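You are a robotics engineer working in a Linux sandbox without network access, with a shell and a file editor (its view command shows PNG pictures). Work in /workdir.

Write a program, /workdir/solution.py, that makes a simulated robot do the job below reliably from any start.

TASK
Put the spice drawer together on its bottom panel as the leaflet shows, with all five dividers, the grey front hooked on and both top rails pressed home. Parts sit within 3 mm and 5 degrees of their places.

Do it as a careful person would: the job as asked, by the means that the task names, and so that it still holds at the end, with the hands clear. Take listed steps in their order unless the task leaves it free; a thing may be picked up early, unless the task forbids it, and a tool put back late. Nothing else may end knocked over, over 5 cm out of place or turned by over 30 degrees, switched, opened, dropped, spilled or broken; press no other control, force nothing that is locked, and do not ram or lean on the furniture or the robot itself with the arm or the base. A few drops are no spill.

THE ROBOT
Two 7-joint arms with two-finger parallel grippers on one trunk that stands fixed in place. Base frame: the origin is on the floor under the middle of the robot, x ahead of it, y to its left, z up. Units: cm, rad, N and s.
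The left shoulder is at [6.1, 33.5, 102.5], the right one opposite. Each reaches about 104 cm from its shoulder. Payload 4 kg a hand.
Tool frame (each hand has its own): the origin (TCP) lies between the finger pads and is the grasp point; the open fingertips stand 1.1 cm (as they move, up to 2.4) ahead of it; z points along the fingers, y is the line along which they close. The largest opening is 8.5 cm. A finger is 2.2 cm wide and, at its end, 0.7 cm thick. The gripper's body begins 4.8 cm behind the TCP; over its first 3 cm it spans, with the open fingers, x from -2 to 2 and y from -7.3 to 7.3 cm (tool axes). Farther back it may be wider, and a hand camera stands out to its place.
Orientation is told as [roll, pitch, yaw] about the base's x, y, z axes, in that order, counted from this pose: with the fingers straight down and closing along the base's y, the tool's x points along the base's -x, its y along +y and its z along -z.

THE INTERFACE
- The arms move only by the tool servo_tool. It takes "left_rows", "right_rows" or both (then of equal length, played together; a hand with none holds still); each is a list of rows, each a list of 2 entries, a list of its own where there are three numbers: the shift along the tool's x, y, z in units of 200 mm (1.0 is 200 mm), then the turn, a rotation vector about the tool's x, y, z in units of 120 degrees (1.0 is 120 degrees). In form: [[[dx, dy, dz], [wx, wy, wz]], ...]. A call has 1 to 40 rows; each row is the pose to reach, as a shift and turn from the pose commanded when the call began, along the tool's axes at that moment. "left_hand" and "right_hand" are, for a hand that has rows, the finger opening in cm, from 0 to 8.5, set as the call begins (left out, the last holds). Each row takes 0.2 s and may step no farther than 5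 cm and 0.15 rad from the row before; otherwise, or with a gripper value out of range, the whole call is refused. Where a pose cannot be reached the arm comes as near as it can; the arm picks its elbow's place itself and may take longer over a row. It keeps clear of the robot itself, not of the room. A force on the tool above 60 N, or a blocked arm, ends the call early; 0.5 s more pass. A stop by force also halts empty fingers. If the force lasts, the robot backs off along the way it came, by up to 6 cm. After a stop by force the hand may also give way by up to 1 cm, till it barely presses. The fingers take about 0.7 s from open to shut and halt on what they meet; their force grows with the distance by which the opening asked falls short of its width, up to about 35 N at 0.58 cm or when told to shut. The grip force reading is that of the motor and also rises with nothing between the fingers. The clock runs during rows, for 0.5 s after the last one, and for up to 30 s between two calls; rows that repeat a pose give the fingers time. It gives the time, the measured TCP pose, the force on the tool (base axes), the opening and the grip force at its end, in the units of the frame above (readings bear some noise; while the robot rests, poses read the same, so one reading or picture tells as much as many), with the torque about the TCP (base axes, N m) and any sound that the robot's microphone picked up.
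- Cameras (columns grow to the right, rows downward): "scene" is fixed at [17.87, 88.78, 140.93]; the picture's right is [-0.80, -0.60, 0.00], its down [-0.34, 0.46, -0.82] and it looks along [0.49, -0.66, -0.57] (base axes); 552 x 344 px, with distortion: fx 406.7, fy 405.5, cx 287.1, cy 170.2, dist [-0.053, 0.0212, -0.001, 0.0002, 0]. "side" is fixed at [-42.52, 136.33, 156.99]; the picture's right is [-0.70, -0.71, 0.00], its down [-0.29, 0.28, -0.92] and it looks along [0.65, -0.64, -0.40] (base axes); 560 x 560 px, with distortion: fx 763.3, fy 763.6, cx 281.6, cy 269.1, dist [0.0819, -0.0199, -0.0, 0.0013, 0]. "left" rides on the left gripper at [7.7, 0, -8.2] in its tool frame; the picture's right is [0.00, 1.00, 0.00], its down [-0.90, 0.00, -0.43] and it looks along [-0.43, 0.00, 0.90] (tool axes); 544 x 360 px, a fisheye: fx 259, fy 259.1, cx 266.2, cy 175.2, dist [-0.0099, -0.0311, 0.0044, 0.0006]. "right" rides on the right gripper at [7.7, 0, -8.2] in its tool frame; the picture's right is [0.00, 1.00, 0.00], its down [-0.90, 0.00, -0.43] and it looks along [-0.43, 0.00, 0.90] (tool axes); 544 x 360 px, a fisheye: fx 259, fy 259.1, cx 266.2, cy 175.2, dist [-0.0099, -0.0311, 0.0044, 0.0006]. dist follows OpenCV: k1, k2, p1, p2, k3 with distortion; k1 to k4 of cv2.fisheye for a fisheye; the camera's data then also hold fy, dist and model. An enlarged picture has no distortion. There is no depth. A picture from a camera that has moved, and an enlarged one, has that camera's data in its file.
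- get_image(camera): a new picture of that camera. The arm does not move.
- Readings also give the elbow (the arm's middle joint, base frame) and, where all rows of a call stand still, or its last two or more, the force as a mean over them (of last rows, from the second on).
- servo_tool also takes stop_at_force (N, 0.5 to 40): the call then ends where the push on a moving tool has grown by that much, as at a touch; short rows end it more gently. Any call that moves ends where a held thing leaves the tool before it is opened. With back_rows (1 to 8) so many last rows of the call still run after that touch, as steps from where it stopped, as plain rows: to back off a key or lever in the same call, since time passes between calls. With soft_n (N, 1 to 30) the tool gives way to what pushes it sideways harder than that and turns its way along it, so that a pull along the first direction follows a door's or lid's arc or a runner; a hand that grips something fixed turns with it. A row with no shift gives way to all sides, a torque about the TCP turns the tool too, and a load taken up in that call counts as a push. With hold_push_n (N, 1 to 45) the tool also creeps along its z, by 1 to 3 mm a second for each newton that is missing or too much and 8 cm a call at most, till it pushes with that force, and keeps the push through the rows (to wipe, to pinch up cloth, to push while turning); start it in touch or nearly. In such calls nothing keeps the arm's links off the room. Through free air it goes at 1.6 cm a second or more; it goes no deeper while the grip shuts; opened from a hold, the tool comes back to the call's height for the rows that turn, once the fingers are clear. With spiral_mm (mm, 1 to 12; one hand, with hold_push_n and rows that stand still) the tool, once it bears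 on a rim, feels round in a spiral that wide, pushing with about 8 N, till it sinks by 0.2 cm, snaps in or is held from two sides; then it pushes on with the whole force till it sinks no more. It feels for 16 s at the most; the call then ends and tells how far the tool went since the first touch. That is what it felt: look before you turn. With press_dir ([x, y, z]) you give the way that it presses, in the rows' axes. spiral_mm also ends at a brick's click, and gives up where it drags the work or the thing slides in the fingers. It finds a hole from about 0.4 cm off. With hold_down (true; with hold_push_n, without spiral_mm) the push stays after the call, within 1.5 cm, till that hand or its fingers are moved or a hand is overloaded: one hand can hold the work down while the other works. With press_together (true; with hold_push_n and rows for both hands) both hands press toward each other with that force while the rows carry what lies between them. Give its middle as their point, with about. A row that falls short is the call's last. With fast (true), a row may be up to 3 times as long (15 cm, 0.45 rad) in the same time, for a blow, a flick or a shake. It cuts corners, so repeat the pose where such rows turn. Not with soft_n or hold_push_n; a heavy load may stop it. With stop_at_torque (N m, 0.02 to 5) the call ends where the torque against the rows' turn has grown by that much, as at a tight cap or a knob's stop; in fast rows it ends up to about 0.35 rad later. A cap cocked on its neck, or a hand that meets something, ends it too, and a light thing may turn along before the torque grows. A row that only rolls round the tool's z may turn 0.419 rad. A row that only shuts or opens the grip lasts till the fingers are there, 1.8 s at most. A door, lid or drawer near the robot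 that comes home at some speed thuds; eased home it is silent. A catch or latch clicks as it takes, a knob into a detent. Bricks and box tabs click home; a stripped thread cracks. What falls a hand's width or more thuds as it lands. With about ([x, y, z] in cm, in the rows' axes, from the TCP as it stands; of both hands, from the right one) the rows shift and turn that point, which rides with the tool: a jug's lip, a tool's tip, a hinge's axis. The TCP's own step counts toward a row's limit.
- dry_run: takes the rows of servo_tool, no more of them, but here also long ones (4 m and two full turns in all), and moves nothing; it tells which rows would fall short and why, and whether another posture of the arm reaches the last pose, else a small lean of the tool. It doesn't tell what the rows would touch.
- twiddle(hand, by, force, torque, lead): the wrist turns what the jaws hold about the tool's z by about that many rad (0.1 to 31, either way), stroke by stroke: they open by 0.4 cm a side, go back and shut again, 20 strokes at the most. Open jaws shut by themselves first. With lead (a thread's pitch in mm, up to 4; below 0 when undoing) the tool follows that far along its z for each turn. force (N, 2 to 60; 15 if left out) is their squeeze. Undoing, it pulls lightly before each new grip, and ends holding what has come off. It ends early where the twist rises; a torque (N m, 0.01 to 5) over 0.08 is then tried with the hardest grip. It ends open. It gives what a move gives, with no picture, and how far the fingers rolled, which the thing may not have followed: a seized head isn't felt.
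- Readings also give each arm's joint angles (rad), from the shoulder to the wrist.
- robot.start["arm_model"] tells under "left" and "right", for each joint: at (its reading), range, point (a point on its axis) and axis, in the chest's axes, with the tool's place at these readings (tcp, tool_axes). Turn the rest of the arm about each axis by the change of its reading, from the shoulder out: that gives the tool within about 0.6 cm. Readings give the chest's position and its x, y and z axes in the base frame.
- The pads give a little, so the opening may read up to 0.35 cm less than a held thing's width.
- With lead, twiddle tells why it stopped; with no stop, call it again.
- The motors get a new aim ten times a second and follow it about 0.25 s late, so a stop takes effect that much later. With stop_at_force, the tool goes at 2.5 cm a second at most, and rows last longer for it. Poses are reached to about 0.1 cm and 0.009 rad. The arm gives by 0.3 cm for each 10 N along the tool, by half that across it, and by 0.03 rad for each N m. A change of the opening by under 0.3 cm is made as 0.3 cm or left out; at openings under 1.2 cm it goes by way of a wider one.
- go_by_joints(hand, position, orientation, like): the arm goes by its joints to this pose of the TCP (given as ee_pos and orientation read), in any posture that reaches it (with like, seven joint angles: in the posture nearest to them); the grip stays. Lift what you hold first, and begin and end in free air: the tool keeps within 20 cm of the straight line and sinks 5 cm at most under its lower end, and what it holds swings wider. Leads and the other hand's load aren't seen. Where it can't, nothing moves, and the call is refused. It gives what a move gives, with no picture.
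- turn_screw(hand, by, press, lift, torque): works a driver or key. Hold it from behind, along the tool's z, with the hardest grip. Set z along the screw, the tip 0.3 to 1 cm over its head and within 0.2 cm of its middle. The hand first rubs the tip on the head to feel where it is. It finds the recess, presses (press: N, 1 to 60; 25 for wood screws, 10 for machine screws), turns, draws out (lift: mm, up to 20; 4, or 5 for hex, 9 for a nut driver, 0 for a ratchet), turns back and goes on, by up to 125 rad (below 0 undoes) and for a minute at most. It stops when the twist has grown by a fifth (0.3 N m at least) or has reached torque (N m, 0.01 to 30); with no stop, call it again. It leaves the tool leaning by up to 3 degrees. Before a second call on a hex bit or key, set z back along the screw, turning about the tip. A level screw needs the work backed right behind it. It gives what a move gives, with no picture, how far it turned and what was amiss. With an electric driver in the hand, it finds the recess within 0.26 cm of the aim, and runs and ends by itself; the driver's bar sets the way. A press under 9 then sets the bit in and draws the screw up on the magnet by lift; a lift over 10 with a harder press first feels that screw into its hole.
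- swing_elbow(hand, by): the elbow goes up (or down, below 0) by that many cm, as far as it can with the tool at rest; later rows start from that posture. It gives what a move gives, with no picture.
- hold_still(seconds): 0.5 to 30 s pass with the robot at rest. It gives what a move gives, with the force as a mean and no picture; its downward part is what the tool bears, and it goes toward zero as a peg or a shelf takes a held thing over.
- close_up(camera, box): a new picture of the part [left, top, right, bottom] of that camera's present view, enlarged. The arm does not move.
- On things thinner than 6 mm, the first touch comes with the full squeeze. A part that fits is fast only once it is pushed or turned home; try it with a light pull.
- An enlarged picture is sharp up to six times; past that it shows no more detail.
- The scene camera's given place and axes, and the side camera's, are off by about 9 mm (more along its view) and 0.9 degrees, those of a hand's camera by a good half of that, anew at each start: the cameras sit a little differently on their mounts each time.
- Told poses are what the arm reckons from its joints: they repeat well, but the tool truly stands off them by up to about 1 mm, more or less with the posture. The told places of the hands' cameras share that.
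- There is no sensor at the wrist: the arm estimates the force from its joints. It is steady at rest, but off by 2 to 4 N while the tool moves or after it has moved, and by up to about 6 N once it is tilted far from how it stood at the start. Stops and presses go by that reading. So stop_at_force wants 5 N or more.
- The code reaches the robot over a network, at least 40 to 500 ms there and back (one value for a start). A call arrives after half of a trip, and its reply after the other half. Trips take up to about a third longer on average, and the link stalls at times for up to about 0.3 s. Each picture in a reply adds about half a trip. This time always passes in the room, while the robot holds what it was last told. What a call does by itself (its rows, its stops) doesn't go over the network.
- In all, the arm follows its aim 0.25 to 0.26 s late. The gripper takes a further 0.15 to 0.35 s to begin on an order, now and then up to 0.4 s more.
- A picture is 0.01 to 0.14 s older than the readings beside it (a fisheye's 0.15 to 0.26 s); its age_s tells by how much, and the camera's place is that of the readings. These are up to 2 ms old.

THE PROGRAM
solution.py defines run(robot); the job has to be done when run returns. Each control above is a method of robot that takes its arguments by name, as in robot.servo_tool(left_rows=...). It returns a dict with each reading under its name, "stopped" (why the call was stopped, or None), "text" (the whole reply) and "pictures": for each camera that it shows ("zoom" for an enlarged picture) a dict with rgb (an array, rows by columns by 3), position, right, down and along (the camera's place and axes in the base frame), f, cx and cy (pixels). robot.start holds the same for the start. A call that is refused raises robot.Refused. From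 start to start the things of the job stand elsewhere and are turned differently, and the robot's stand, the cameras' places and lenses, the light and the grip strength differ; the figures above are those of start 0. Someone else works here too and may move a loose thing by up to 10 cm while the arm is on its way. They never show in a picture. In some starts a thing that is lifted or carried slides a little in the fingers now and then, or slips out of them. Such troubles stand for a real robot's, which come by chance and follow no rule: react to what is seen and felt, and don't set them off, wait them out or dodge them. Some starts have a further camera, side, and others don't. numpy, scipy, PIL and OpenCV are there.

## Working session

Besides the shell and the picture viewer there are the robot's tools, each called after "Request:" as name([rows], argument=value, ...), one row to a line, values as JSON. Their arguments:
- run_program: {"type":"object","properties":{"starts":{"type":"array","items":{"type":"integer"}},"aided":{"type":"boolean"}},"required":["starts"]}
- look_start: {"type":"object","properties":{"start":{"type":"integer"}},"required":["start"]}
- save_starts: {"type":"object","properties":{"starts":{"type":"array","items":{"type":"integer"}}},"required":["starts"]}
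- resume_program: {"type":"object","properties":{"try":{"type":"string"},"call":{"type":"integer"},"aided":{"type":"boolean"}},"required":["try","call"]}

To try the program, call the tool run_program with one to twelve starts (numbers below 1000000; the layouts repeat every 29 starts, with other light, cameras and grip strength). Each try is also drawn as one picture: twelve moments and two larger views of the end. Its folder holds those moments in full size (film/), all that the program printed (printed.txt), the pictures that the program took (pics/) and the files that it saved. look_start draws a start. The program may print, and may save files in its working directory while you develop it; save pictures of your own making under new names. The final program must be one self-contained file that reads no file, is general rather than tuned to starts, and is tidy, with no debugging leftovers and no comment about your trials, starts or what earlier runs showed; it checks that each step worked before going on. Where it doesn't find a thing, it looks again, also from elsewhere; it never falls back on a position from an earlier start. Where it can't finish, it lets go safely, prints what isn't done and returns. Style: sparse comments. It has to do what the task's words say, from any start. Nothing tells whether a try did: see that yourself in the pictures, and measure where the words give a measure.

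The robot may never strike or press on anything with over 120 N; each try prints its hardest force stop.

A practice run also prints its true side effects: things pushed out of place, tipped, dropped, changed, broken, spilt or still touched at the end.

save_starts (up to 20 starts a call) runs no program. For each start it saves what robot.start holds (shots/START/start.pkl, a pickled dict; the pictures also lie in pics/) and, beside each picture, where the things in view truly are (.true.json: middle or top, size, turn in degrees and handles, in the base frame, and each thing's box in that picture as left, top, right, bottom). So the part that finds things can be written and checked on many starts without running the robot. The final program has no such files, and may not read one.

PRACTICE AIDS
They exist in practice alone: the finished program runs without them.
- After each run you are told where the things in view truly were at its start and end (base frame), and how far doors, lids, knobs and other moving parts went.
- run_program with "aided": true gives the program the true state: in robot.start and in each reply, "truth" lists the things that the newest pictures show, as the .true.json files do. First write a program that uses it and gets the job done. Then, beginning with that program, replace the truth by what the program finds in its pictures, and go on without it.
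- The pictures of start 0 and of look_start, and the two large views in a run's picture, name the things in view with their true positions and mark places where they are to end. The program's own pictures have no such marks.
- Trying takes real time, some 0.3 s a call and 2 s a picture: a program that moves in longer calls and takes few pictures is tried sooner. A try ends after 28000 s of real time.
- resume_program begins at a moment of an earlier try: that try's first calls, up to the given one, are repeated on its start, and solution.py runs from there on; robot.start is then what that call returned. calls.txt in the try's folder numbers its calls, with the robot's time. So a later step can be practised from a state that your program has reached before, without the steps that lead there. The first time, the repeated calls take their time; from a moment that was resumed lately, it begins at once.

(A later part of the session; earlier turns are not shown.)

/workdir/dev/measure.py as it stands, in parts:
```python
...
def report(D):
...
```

Request:
run_program(starts=[206,207,208,209,210], aided=false)

```text
start 206: the program ran to its end; ended at 944 s after 528 calls; force stops 0; side effects: none; picture: runs/037_start206/film.png
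truly, at the start (base frame, cm): drawer bottom middle [66.7, 29.0, 75.2], turned 176.0 degrees; drawer side middle [71.2, 59.5, 78.0], turned -87.0 degrees; drawer end middle [71.4, 55.1, 77.6], turned 93.0 degrees; dark divider middle [71.8, 4.2, 77.3], turned -94.0 degrees; drawer side middle [71.6, 50.8, 78.0], turned 93.0 degrees; drawer end middle [71.8, 46.4, 77.6], turned -87.0 degrees; dark divider middle [71.2, -3.2, 77.3], turned -94.0 degrees; light divider middle [72.1, 7.9, 77.3], turned -94.0 degrees; light divider middle [71.5, 0.5, 77.3], turned -94.0 degrees; light divider middle [70.9, -6.9, 77.3], turned -94.0 degrees; grey shaker front middle [82.2, 74.0, 78.4], turned -73.0 degrees; walnut top rail middle [77.6, -14.4, 74.6], turned -94.0 degrees; walnut top rail middle [73.5, -19.9, 74.6], turned -85.0 degrees; divider rack middle [71.5, 0.5, 75.1], turned -94.0 degrees
truly, at the end (base frame, cm): drawer bottom middle [63.9, 27.5, 75.2], turned 177.0 degrees; drawer side middle [75.3, 26.9, 78.4], turned 177.0 degrees; drawer end middle [63.3, 16.7, 78.0], turned 87.0 degrees; dark divider middle [60.4, 27.7, 77.7], turned 176.0 degrees; drawer side middle [52.7, 28.2, 78.4], turned -3.0 degrees; drawer end middle [64.7, 38.4, 78.0], turned -93.0 degrees; dark divider middle [67.6, 27.3, 77.7], turned 176.0 degrees; light divider middle [64.0, 27.5, 77.7], turned -94.0 degrees; light divider middle [64.3, 32.9, 77.7], turned -94.0 degrees; light divider middle [63.7, 22.1, 77.7], turned -94.0 degrees; grey shaker front middle [64.9, 40.8, 78.5], turned -93.0 degrees; walnut top rail middle [75.3, 26.9, 81.5], turned 177.0 degrees; walnut top rail middle [52.7, 28.2, 81.5], turned -3.0 degrees; maple clamping caul middle [70.2, -58.3, 90.4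], turned 89.0 degrees; maple clamping caul middle [77.1, -58.7, 90.4], turned 89.0 degrees; board rack middle [71.5, 52.9, 75.1], turned -87.0 degrees
The drawer is assembled.

start 207: the program ran to its end; ended at 810 s after 474 calls; force stops 0; side effects: none; picture: runs/037_start207/film.png
truly, at the start (base frame, cm): drawer bottom middle [65.0, 12.8, 75.2], turned 91.0 degrees; drawer side middle [62.3, 47.9, 78.0], turned -107.0 degrees; drawer end middle [61.0, 43.7, 77.6], turned 73.0 degrees; dark divider middle [66.4, -7.9, 77.3], turned -94.0 degrees; drawer side middle [59.7, 39.6, 78.0], turned 73.0 degrees; drawer end middle [58.5, 35.4, 77.6], turned -107.0 degrees; dark divider middle [65.9, -15.3, 77.3], turned -94.0 degrees; light divider middle [66.7, -4.2, 77.3], turned -94.0 degrees; light divider middle [66.2, -11.6, 77.3], turned -94.0 degrees; light divider middle [65.7, -19.0, 77.3], turned -94.0 degrees; grey shaker front middle [67.3, 65.3, 78.4], turned -71.0 degrees; walnut top rail middle [57.5, -25.8, 74.6], turned -90.0 degrees; walnut top rail middle [68.9, -30.3, 74.6], turned 93.0 degrees; board rack middle [60.4, 41.7, 75.1], turned -107.0 degrees; divider rack middle [66.2, -11.6, 75.1], turned -94.0 degrees; drawer leaflet middle [90.0, 7.2, 87.3], turned -93.0 degrees
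truly, at the end (base frame, cm): drawer bottom middle [65.1, 12.9, 75.2], turned 91.0 degrees; drawer side middle [64.9, 24.2, 78.4], turned -89.0 degrees; drawer end middle [54.2, 12.7, 78.0], turned 1.0 degrees; dark divider middle [65.0, 16.4, 77.7], turned -89.0 degrees; drawer side middle [65.3, 1.5, 78.4], turned 91.0 degrees; drawer end middle [76.0, 13.1, 78.0], turned -179.0 degrees; dark divider middle [65.2, 9.2, 77.7], turned -89.0 degrees; light divider middle [70.5, 13.0, 77.7], turned -179.0 degrees; light divider middle [65.1, 12.9, 77.7], turned -179.0 degrees; light divider middle [59.7, 12.8, 77.7], turned 1.0 degrees; grey shaker front middle [51.8, 12.6, 78.5], turned 1.0 degrees; walnut top rail middle [64.9, 24.2, 81.5], turned -89.0 degrees; walnut top rail middle [65.3, 1.5, 81.5], turned 91.0 degrees; maple clamping caul middle [65.2, -68.3, 90.4], turned 89.0 degrees; board rack middle [60.3, 41.5, 75.1], turned -107.0 degrees; maple clamping caul middle [72.1, -68.7, 90.4], turned 89.0 degrees
The drawer is assembled.

start 208: the program ran to its end; ended at 801 s after 467 calls; force stops 0; side effects: none; picture: runs/037_start208/film.png
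truly, at the start (base frame, cm): drawer bottom middle [58.3, 15.2, 75.2], turned 175.0 degrees; drawer side middle [65.7, 47.3, 78.0], turned -93.0 degrees; drawer end middle [65.5, 43.0, 77.6], turned 87.0 degrees; dark divider middle [64.0, -5.9, 77.3], turned -88.0 degrees; drawer side middle [65.2, 38.6, 78.0], turned 87.0 degrees; drawer end middle [65.0, 34.3, 77.6], turned -93.0 degrees; dark divider middle [64.3, -13.2, 77.3], turned -88.0 degrees; light divider middle [63.8, -2.2, 77.3], turned -88.0 degrees; light divider middle [64.1, -9.5, 77.3], turned -88.0 degrees; light divider middle [64.4, -16.9, 77.3], turned -88.0 degrees; grey shaker front middle [70.2, 59.1, 78.4], turned -94.0 degrees; walnut top rail middle [68.9, -24.0, 74.6], turned -93.0 degrees; walnut top rail middle [60.8, -31.3, 74.6], turned -96.0 degrees; divider rack middle [64.1, -9.5, 75.1], turned -88.0 degrees
truly, at the end (base frame, cm): drawer bottom middle [58.4, 15.1, 75.2], turned 175.0 degrees; drawer side middle [69.7, 14.2, 78.4], turned 175.0 degrees; drawer end middle [57.5, 4.3, 78.0], turned 85.0 degrees; dark divider middle [62.0, 14.8, 77.7], turned -5.0 degrees; drawer side middle [47.1, 16.2, 78.4], turned -5.0 degrees; drawer end middle [59.3, 26.0, 78.0], turned -95.0 degrees; dark divider middle [54.8, 15.5, 77.7], turned -5.0 degrees; light divider middle [57.9, 9.8, 77.7], turned -95.0 degrees; light divider middle [58.9, 20.5, 77.7], turned -95.0 degrees; light divider middle [58.4, 15.1, 77.7], turned -95.0 degrees; grey shaker front middle [59.6, 28.5, 78.5], turned -95.0 degrees; walnut top rail middle [47.1, 16.2, 81.5], turned -5.0 degrees; walnut top rail middle [69.7, 14.2, 81.5], turned -5.0 degrees; maple clamping caul middle [65.2, -68.3, 90.4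], turned 89.0 degrees; board rack middle [65.4, 40.8, 75.1], turned -93.0 degrees; maple clamping caul middle [72.1, -68.7, 90.4], turned 89.0 degrees
The drawer is assembled.

start 209: the program ran to its end; ended at 913 s after 476 calls; force stops 0; side effects: none; picture: runs/037_start209/film.png
truly, at the start (base frame, cm): drawer bottom middle [66.5, 14.5, 75.2], turned -100.0 degrees; drawer side middle [72.5, 46.8, 78.0], turned -93.0 degrees; drawer end middle [72.2, 42.4, 77.6], turned 87.0 degrees; dark divider middle [66.8, -8.9, 77.3], turned -90.0 degrees; drawer side middle [72.0, 38.1, 78.0], turned 87.0 degrees; drawer end middle [71.8, 33.7, 77.6], turned -93.0 degrees; dark divider middle [66.8, -16.3, 77.3], turned -90.0 degrees; light divider middle [66.8, -5.2, 77.3], turned -90.0 degrees; light divider middle [66.8, -12.6, 77.3], turned -90.0 degrees; light divider middle [66.8, -20.0, 77.3], turned -90.0 degrees; grey shaker front middle [85.6, 55.7, 78.4], turned -84.0 degrees; walnut top rail middle [73.3, -25.2, 74.6], turned -87.0 degrees; walnut top rail middle [65.4, -29.7, 74.6], turned -89.0 degrees; divider rack middle [66.8, -12.6, 75.1], turned -90.0 degrees; board rack middle [72.1, 40.3, 75.1], turned -93.0 degrees
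truly, at the end (base frame, cm): drawer bottom middle [61.9, 14.4, 75.2], turned -100.0 degrees; drawer side middle [63.9, 25.7, 78.4], turned -100.0 degrees; drawer end middle [51.2, 16.3, 78.0], turned -10.0 degrees; dark divider middle [62.6, 18.0, 77.7], turned -100.0 degrees; drawer side middle [60.0, 3.3, 78.4], turned 80.0 degrees; drawer end middle [72.7, 12.6, 78.0], turned 170.0 degrees; dark divider middle [61.4, 10.9, 77.7], turned -100.0 degrees; light divider middle [67.3, 13.6, 77.7], turned 170.0 degrees; light divider middle [56.6, 15.4, 77.7], turned -10.0 degrees; light divider middle [61.9, 14.5, 77.7], turned -10.0 degrees; grey shaker front middle [48.8, 16.7, 78.5], turned -10.0 degrees; walnut top rail middle [63.9, 25.7, 81.5], turned -100.0 degrees; walnut top rail middle [60.0, 3.3, 81.5], turned -100.0 degrees; maple clamping caul middle [70.2, -68.3, 90.4], turned 89.0 degrees; board rack middle [72.1, 40.2, 75.1], turned -93.0 degrees; maple clamping caul middle [77.1, -68.7, 90.4], turned 89.0 degrees
The drawer is assembled.

start 210: the program ran to its end; ended at 808 s after 479 calls; force stops 0; side effects: none; picture: runs/037_start210/film.png
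truly, at the start (base frame, cm): drawer bottom middle [63.1, 23.0, 75.2], turned -91.0 degrees; drawer side middle [64.0, 57.3, 78.0], turned -98.0 degrees; drawer end middle [63.3, 52.9, 77.6], turned 82.0 degrees; dark divider middle [60.9, 2.9, 77.3], turned -95.0 degrees; drawer side middle [62.7, 48.6, 78.0], turned 82.0 degrees; drawer end middle [62.1, 44.3, 77.6], turned -98.0 degrees; dark divider middle [60.2, -4.5, 77.3], turned -95.0 degrees; light divider middle [61.2, 6.6, 77.3], turned -95.0 degrees; light divider middle [60.6, -0.8, 77.3], turned -95.0 degrees; light divider middle [59.9, -8.1, 77.3], turned -95.0 degrees; grey shaker front middle [62.6, 74.6, 78.4], turned -82.0 degrees; walnut top rail middle [69.5, -15.7, 74.6], turned -86.0 degrees; walnut top rail middle [61.0, -21.0, 74.6], turned -83.0 degrees; divider rack middle [60.6, -0.8, 75.1], turned -95.0 degrees
truly, at the end (base frame, cm): drawer bottom middle [63.0, 23.5, 75.2], turned -93.0 degrees; drawer side middle [63.6, 34.9, 78.4], turned -93.0 degrees; drawer end middle [52.1, 24.2, 78.0], turned -3.0 degrees; dark divider middle [63.3, 27.1, 77.7], turned -93.0 degrees; drawer side middle [62.3, 12.2, 78.4], turned 87.0 degrees; drawer end middle [73.9, 22.9, 78.0], turned 177.0 degrees; dark divider middle [62.8, 19.9, 77.7], turned -93.0 degrees; light divider middle [68.4, 23.2, 77.7], turned 177.0 degrees; light divider middle [57.6, 23.8, 77.7], turned -3.0 degrees; light divider middle [63.0, 23.5, 77.7], turned 177.0 degrees; grey shaker front middle [49.7, 24.4, 78.5], turned -3.0 degrees; walnut top rail middle [63.6, 34.9, 81.5], turned -93.0 degrees; walnut top rail middle [62.3, 12.2, 81.5], turned -93.0 degrees; maple clamping caul middle [65.2, -58.2, 90.4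], turned 89.0 degrees; maple clamping caul middle [72.2, -58.7, 90.4], turned 89.0 degrees; board rack middle [63.0, 50.6, 75.1], turned -98.0 degrees
The drawer is assembled.
```

```bash
cd /workdir/dev && python3 - <<'EOF'
import measure, measure2
D = {
206: "b 63.9 27.5 75.2 177;s 75.3 26.9 78.4 177;e 63.3 16.7 78.0 87;d 60.4 27.7 77.7 176;s 52.7 28.2 78.4 -3;e 64.7 38.4 78.0 -93;d 67.6 27.3 77.7 176;l 64.0 27.5 77.7 -94;l 64.3 32.9 77.7 -94;l 63.7 22.1 77.7 -94;f 64.9 40.8 78.5 -93;r 75.3 26.9 81.5 177;r 52.7 28.2 81.5 -3",
207: "b 65.1 12.9 75.2 91;s 64.9 24.2 78.4 -89;e 54.2 12.7 78.0 1;d 65.0 16.4 77.7 -89;s 65.3 1.5 78.4 91;e 76.0 13.1 78.0 -179;d 65.2 9.2 77.7 -89;l 70.5 13.0 77.7 -179;l 65.1 12.9 77.7 -179;l 59.7 12.8 77.7 1;f 51.8 12.6 78.5 1;r 64.9 24.2 81.5 -89;r 65.3 1.5 81.5 91",
208: "b 58.4 15.1 75.2 175;s 69.7 14.2 78.4 175;e 57.5 4.3 78.0 85;d 62.0 14.8 77.7 -5;s 47.1 16.2 78.4 -5;e 59.3 26.0 78.0 -95;d 54.8 15.5 77.7 -5;l 57.9 9.8 77.7 -95;l 58.9 20.5 77.7 -95;l 58.4 15.1 77.7 -95;f 59.6 28.5 78.5 -95;r 47.1 16.2 81.5 -5;r 69.7 14.2 81.5 -5",
209: "b 61.9 14.4 75.2 -100;s 63.9 25.7 78.4 -100;e 51.2 16.3 78.0 -10;d 62.6 18.0 77.7 -100;s 60.0 3.3 78.4 80;e 72.7 12.6 78.0 170;d 61.4 10.9 77.7 -100;l 67.3 13.6 77.7 170;l 56.6 15.4 77.7 -10;l 61.9 14.5 77.7 -10;f 48.8 16.7 78.5 -10;r 63.9 25.7 81.5 -100;r 60.0 3.3 81.5 -100",
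210: "b 63.0 23.5 75.2 -93;s 63.6 34.9 78.4 -93;e 52.1 24.2 78.0 -3;d 63.3 27.1 77.7 -93;s 62.3 12.2 78.4 87;e 73.9 22.9 78.0 177;d 62.8 19.9 77.7 -93;l 68.4 23.2 77.7 177;l 57.6 23.8 77.7 -3;l 63.0 23.5 77.7 177;f 49.7 24.4 78.5 -3;r 63.6 34.9 81.5 -93;r 62.3 12.2 81.5 -93",
}
measure.report(D); measure2.report(D)
EOF
cd /workdir; md5sum solution.py runs/037_start210/solution.py; for d in runs/03[567]_*; do grep -v "is assembled" $d/printed.txt | sed "s|^|$(basename $d): |"; done; grep -l "is assembled" runs/03[567]_*/printed.txt | wc -l; grep -n "open(\|np.load\|pickle\|truth" solution.py
```

```text
206 distinct seats 12 worst 3.0 mm turn 1 deg
207 distinct seats 12 worst 1.1 mm turn 0 deg
208 distinct seats 12 worst 1.1 mm turn 0 deg
209 distinct seats 12 worst 1.6 mm turn 0 deg
210 distinct seats 12 worst 2.0 mm turn 0 deg
206 panel 176.52 deg worst 1.9 mm (f)
207 panel 91.02 deg worst 1.1 mm (d)
208 panel 175.10 deg worst 1.3 mm (s)
209 panel -99.82 deg worst 1.4 mm (l)
210 panel -93.34 deg worst 1.3 mm (f)
b4ca47f1e4bc0450199d788c0f70afff  solution.py
b4ca47f1e4bc0450199d788c0f70afff  runs/037_start210/solution.py
035_start185: Trying again: the side slid in the fingers.
035_start185: Trying again: the side slid in the fingers.
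035_start185: Looking again: the fingers did not close on the rail.
035_start186: Looking again: the rail is not where it was.
035_start187: Trying again: the side slid in the fingers.
035_start187: Trying again: the drawer is not where it was.
035_start187: Trying again: the side slid in the fingers.
035_start187: Trying again: the drawer is not where it was.
036_start196: Looking again: the rail is not where it was.
036_start197: Trying again: the side slipped out of the left hand.
036_start197: Looking again: the dark is not where it was.
036_start199: Trying again: the end slipped out of the left hand.
036_start199: Trying again: the front slid in the fingers.
036_start203: Trying again: the light slipped out of the right hand.
036_start203: Looking again: the front is not where it was.
29
```

View /workdir/runs/037_start210/film.png

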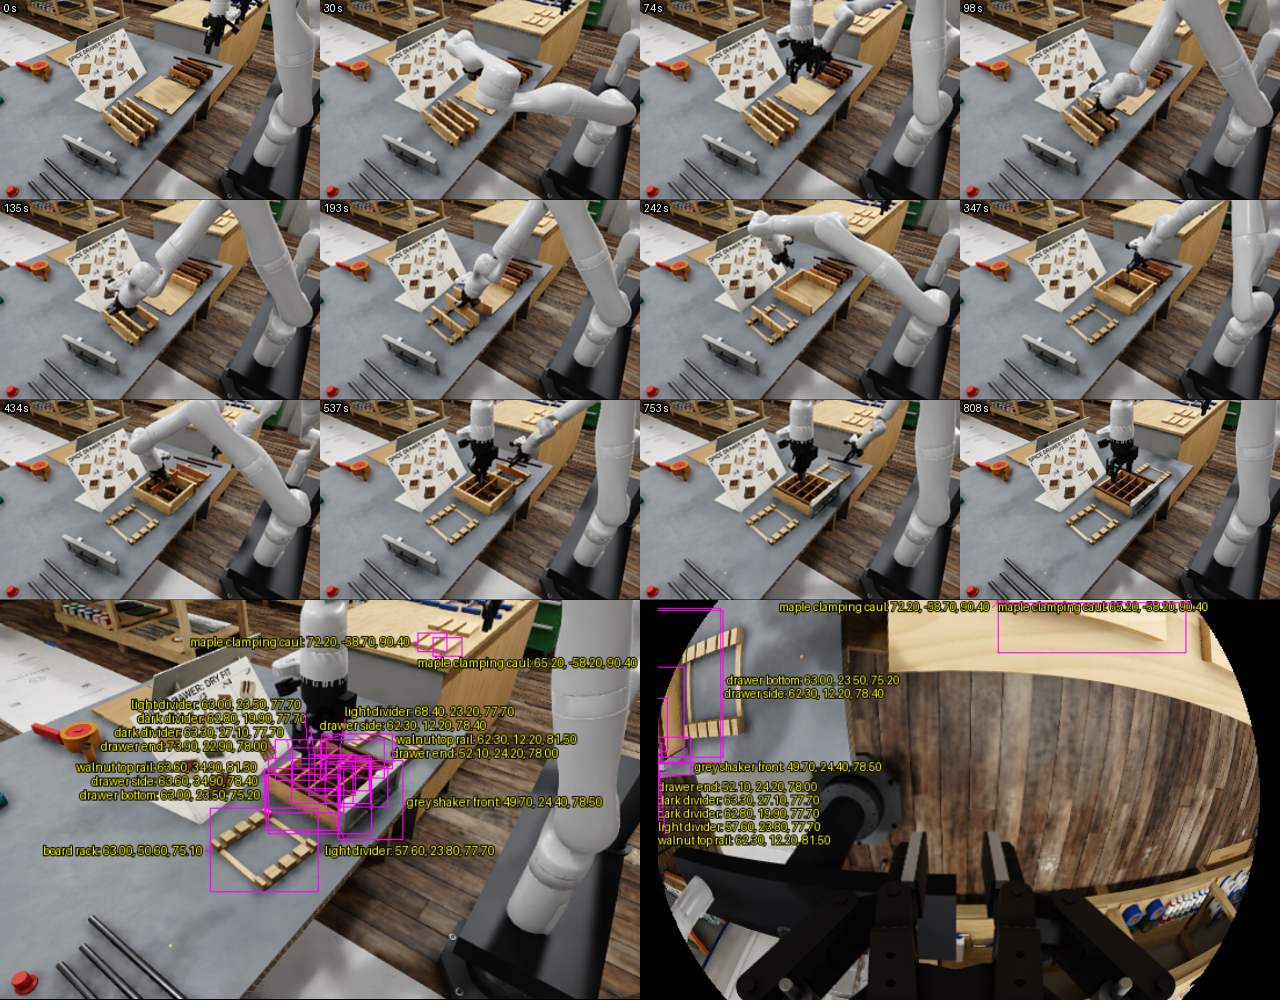

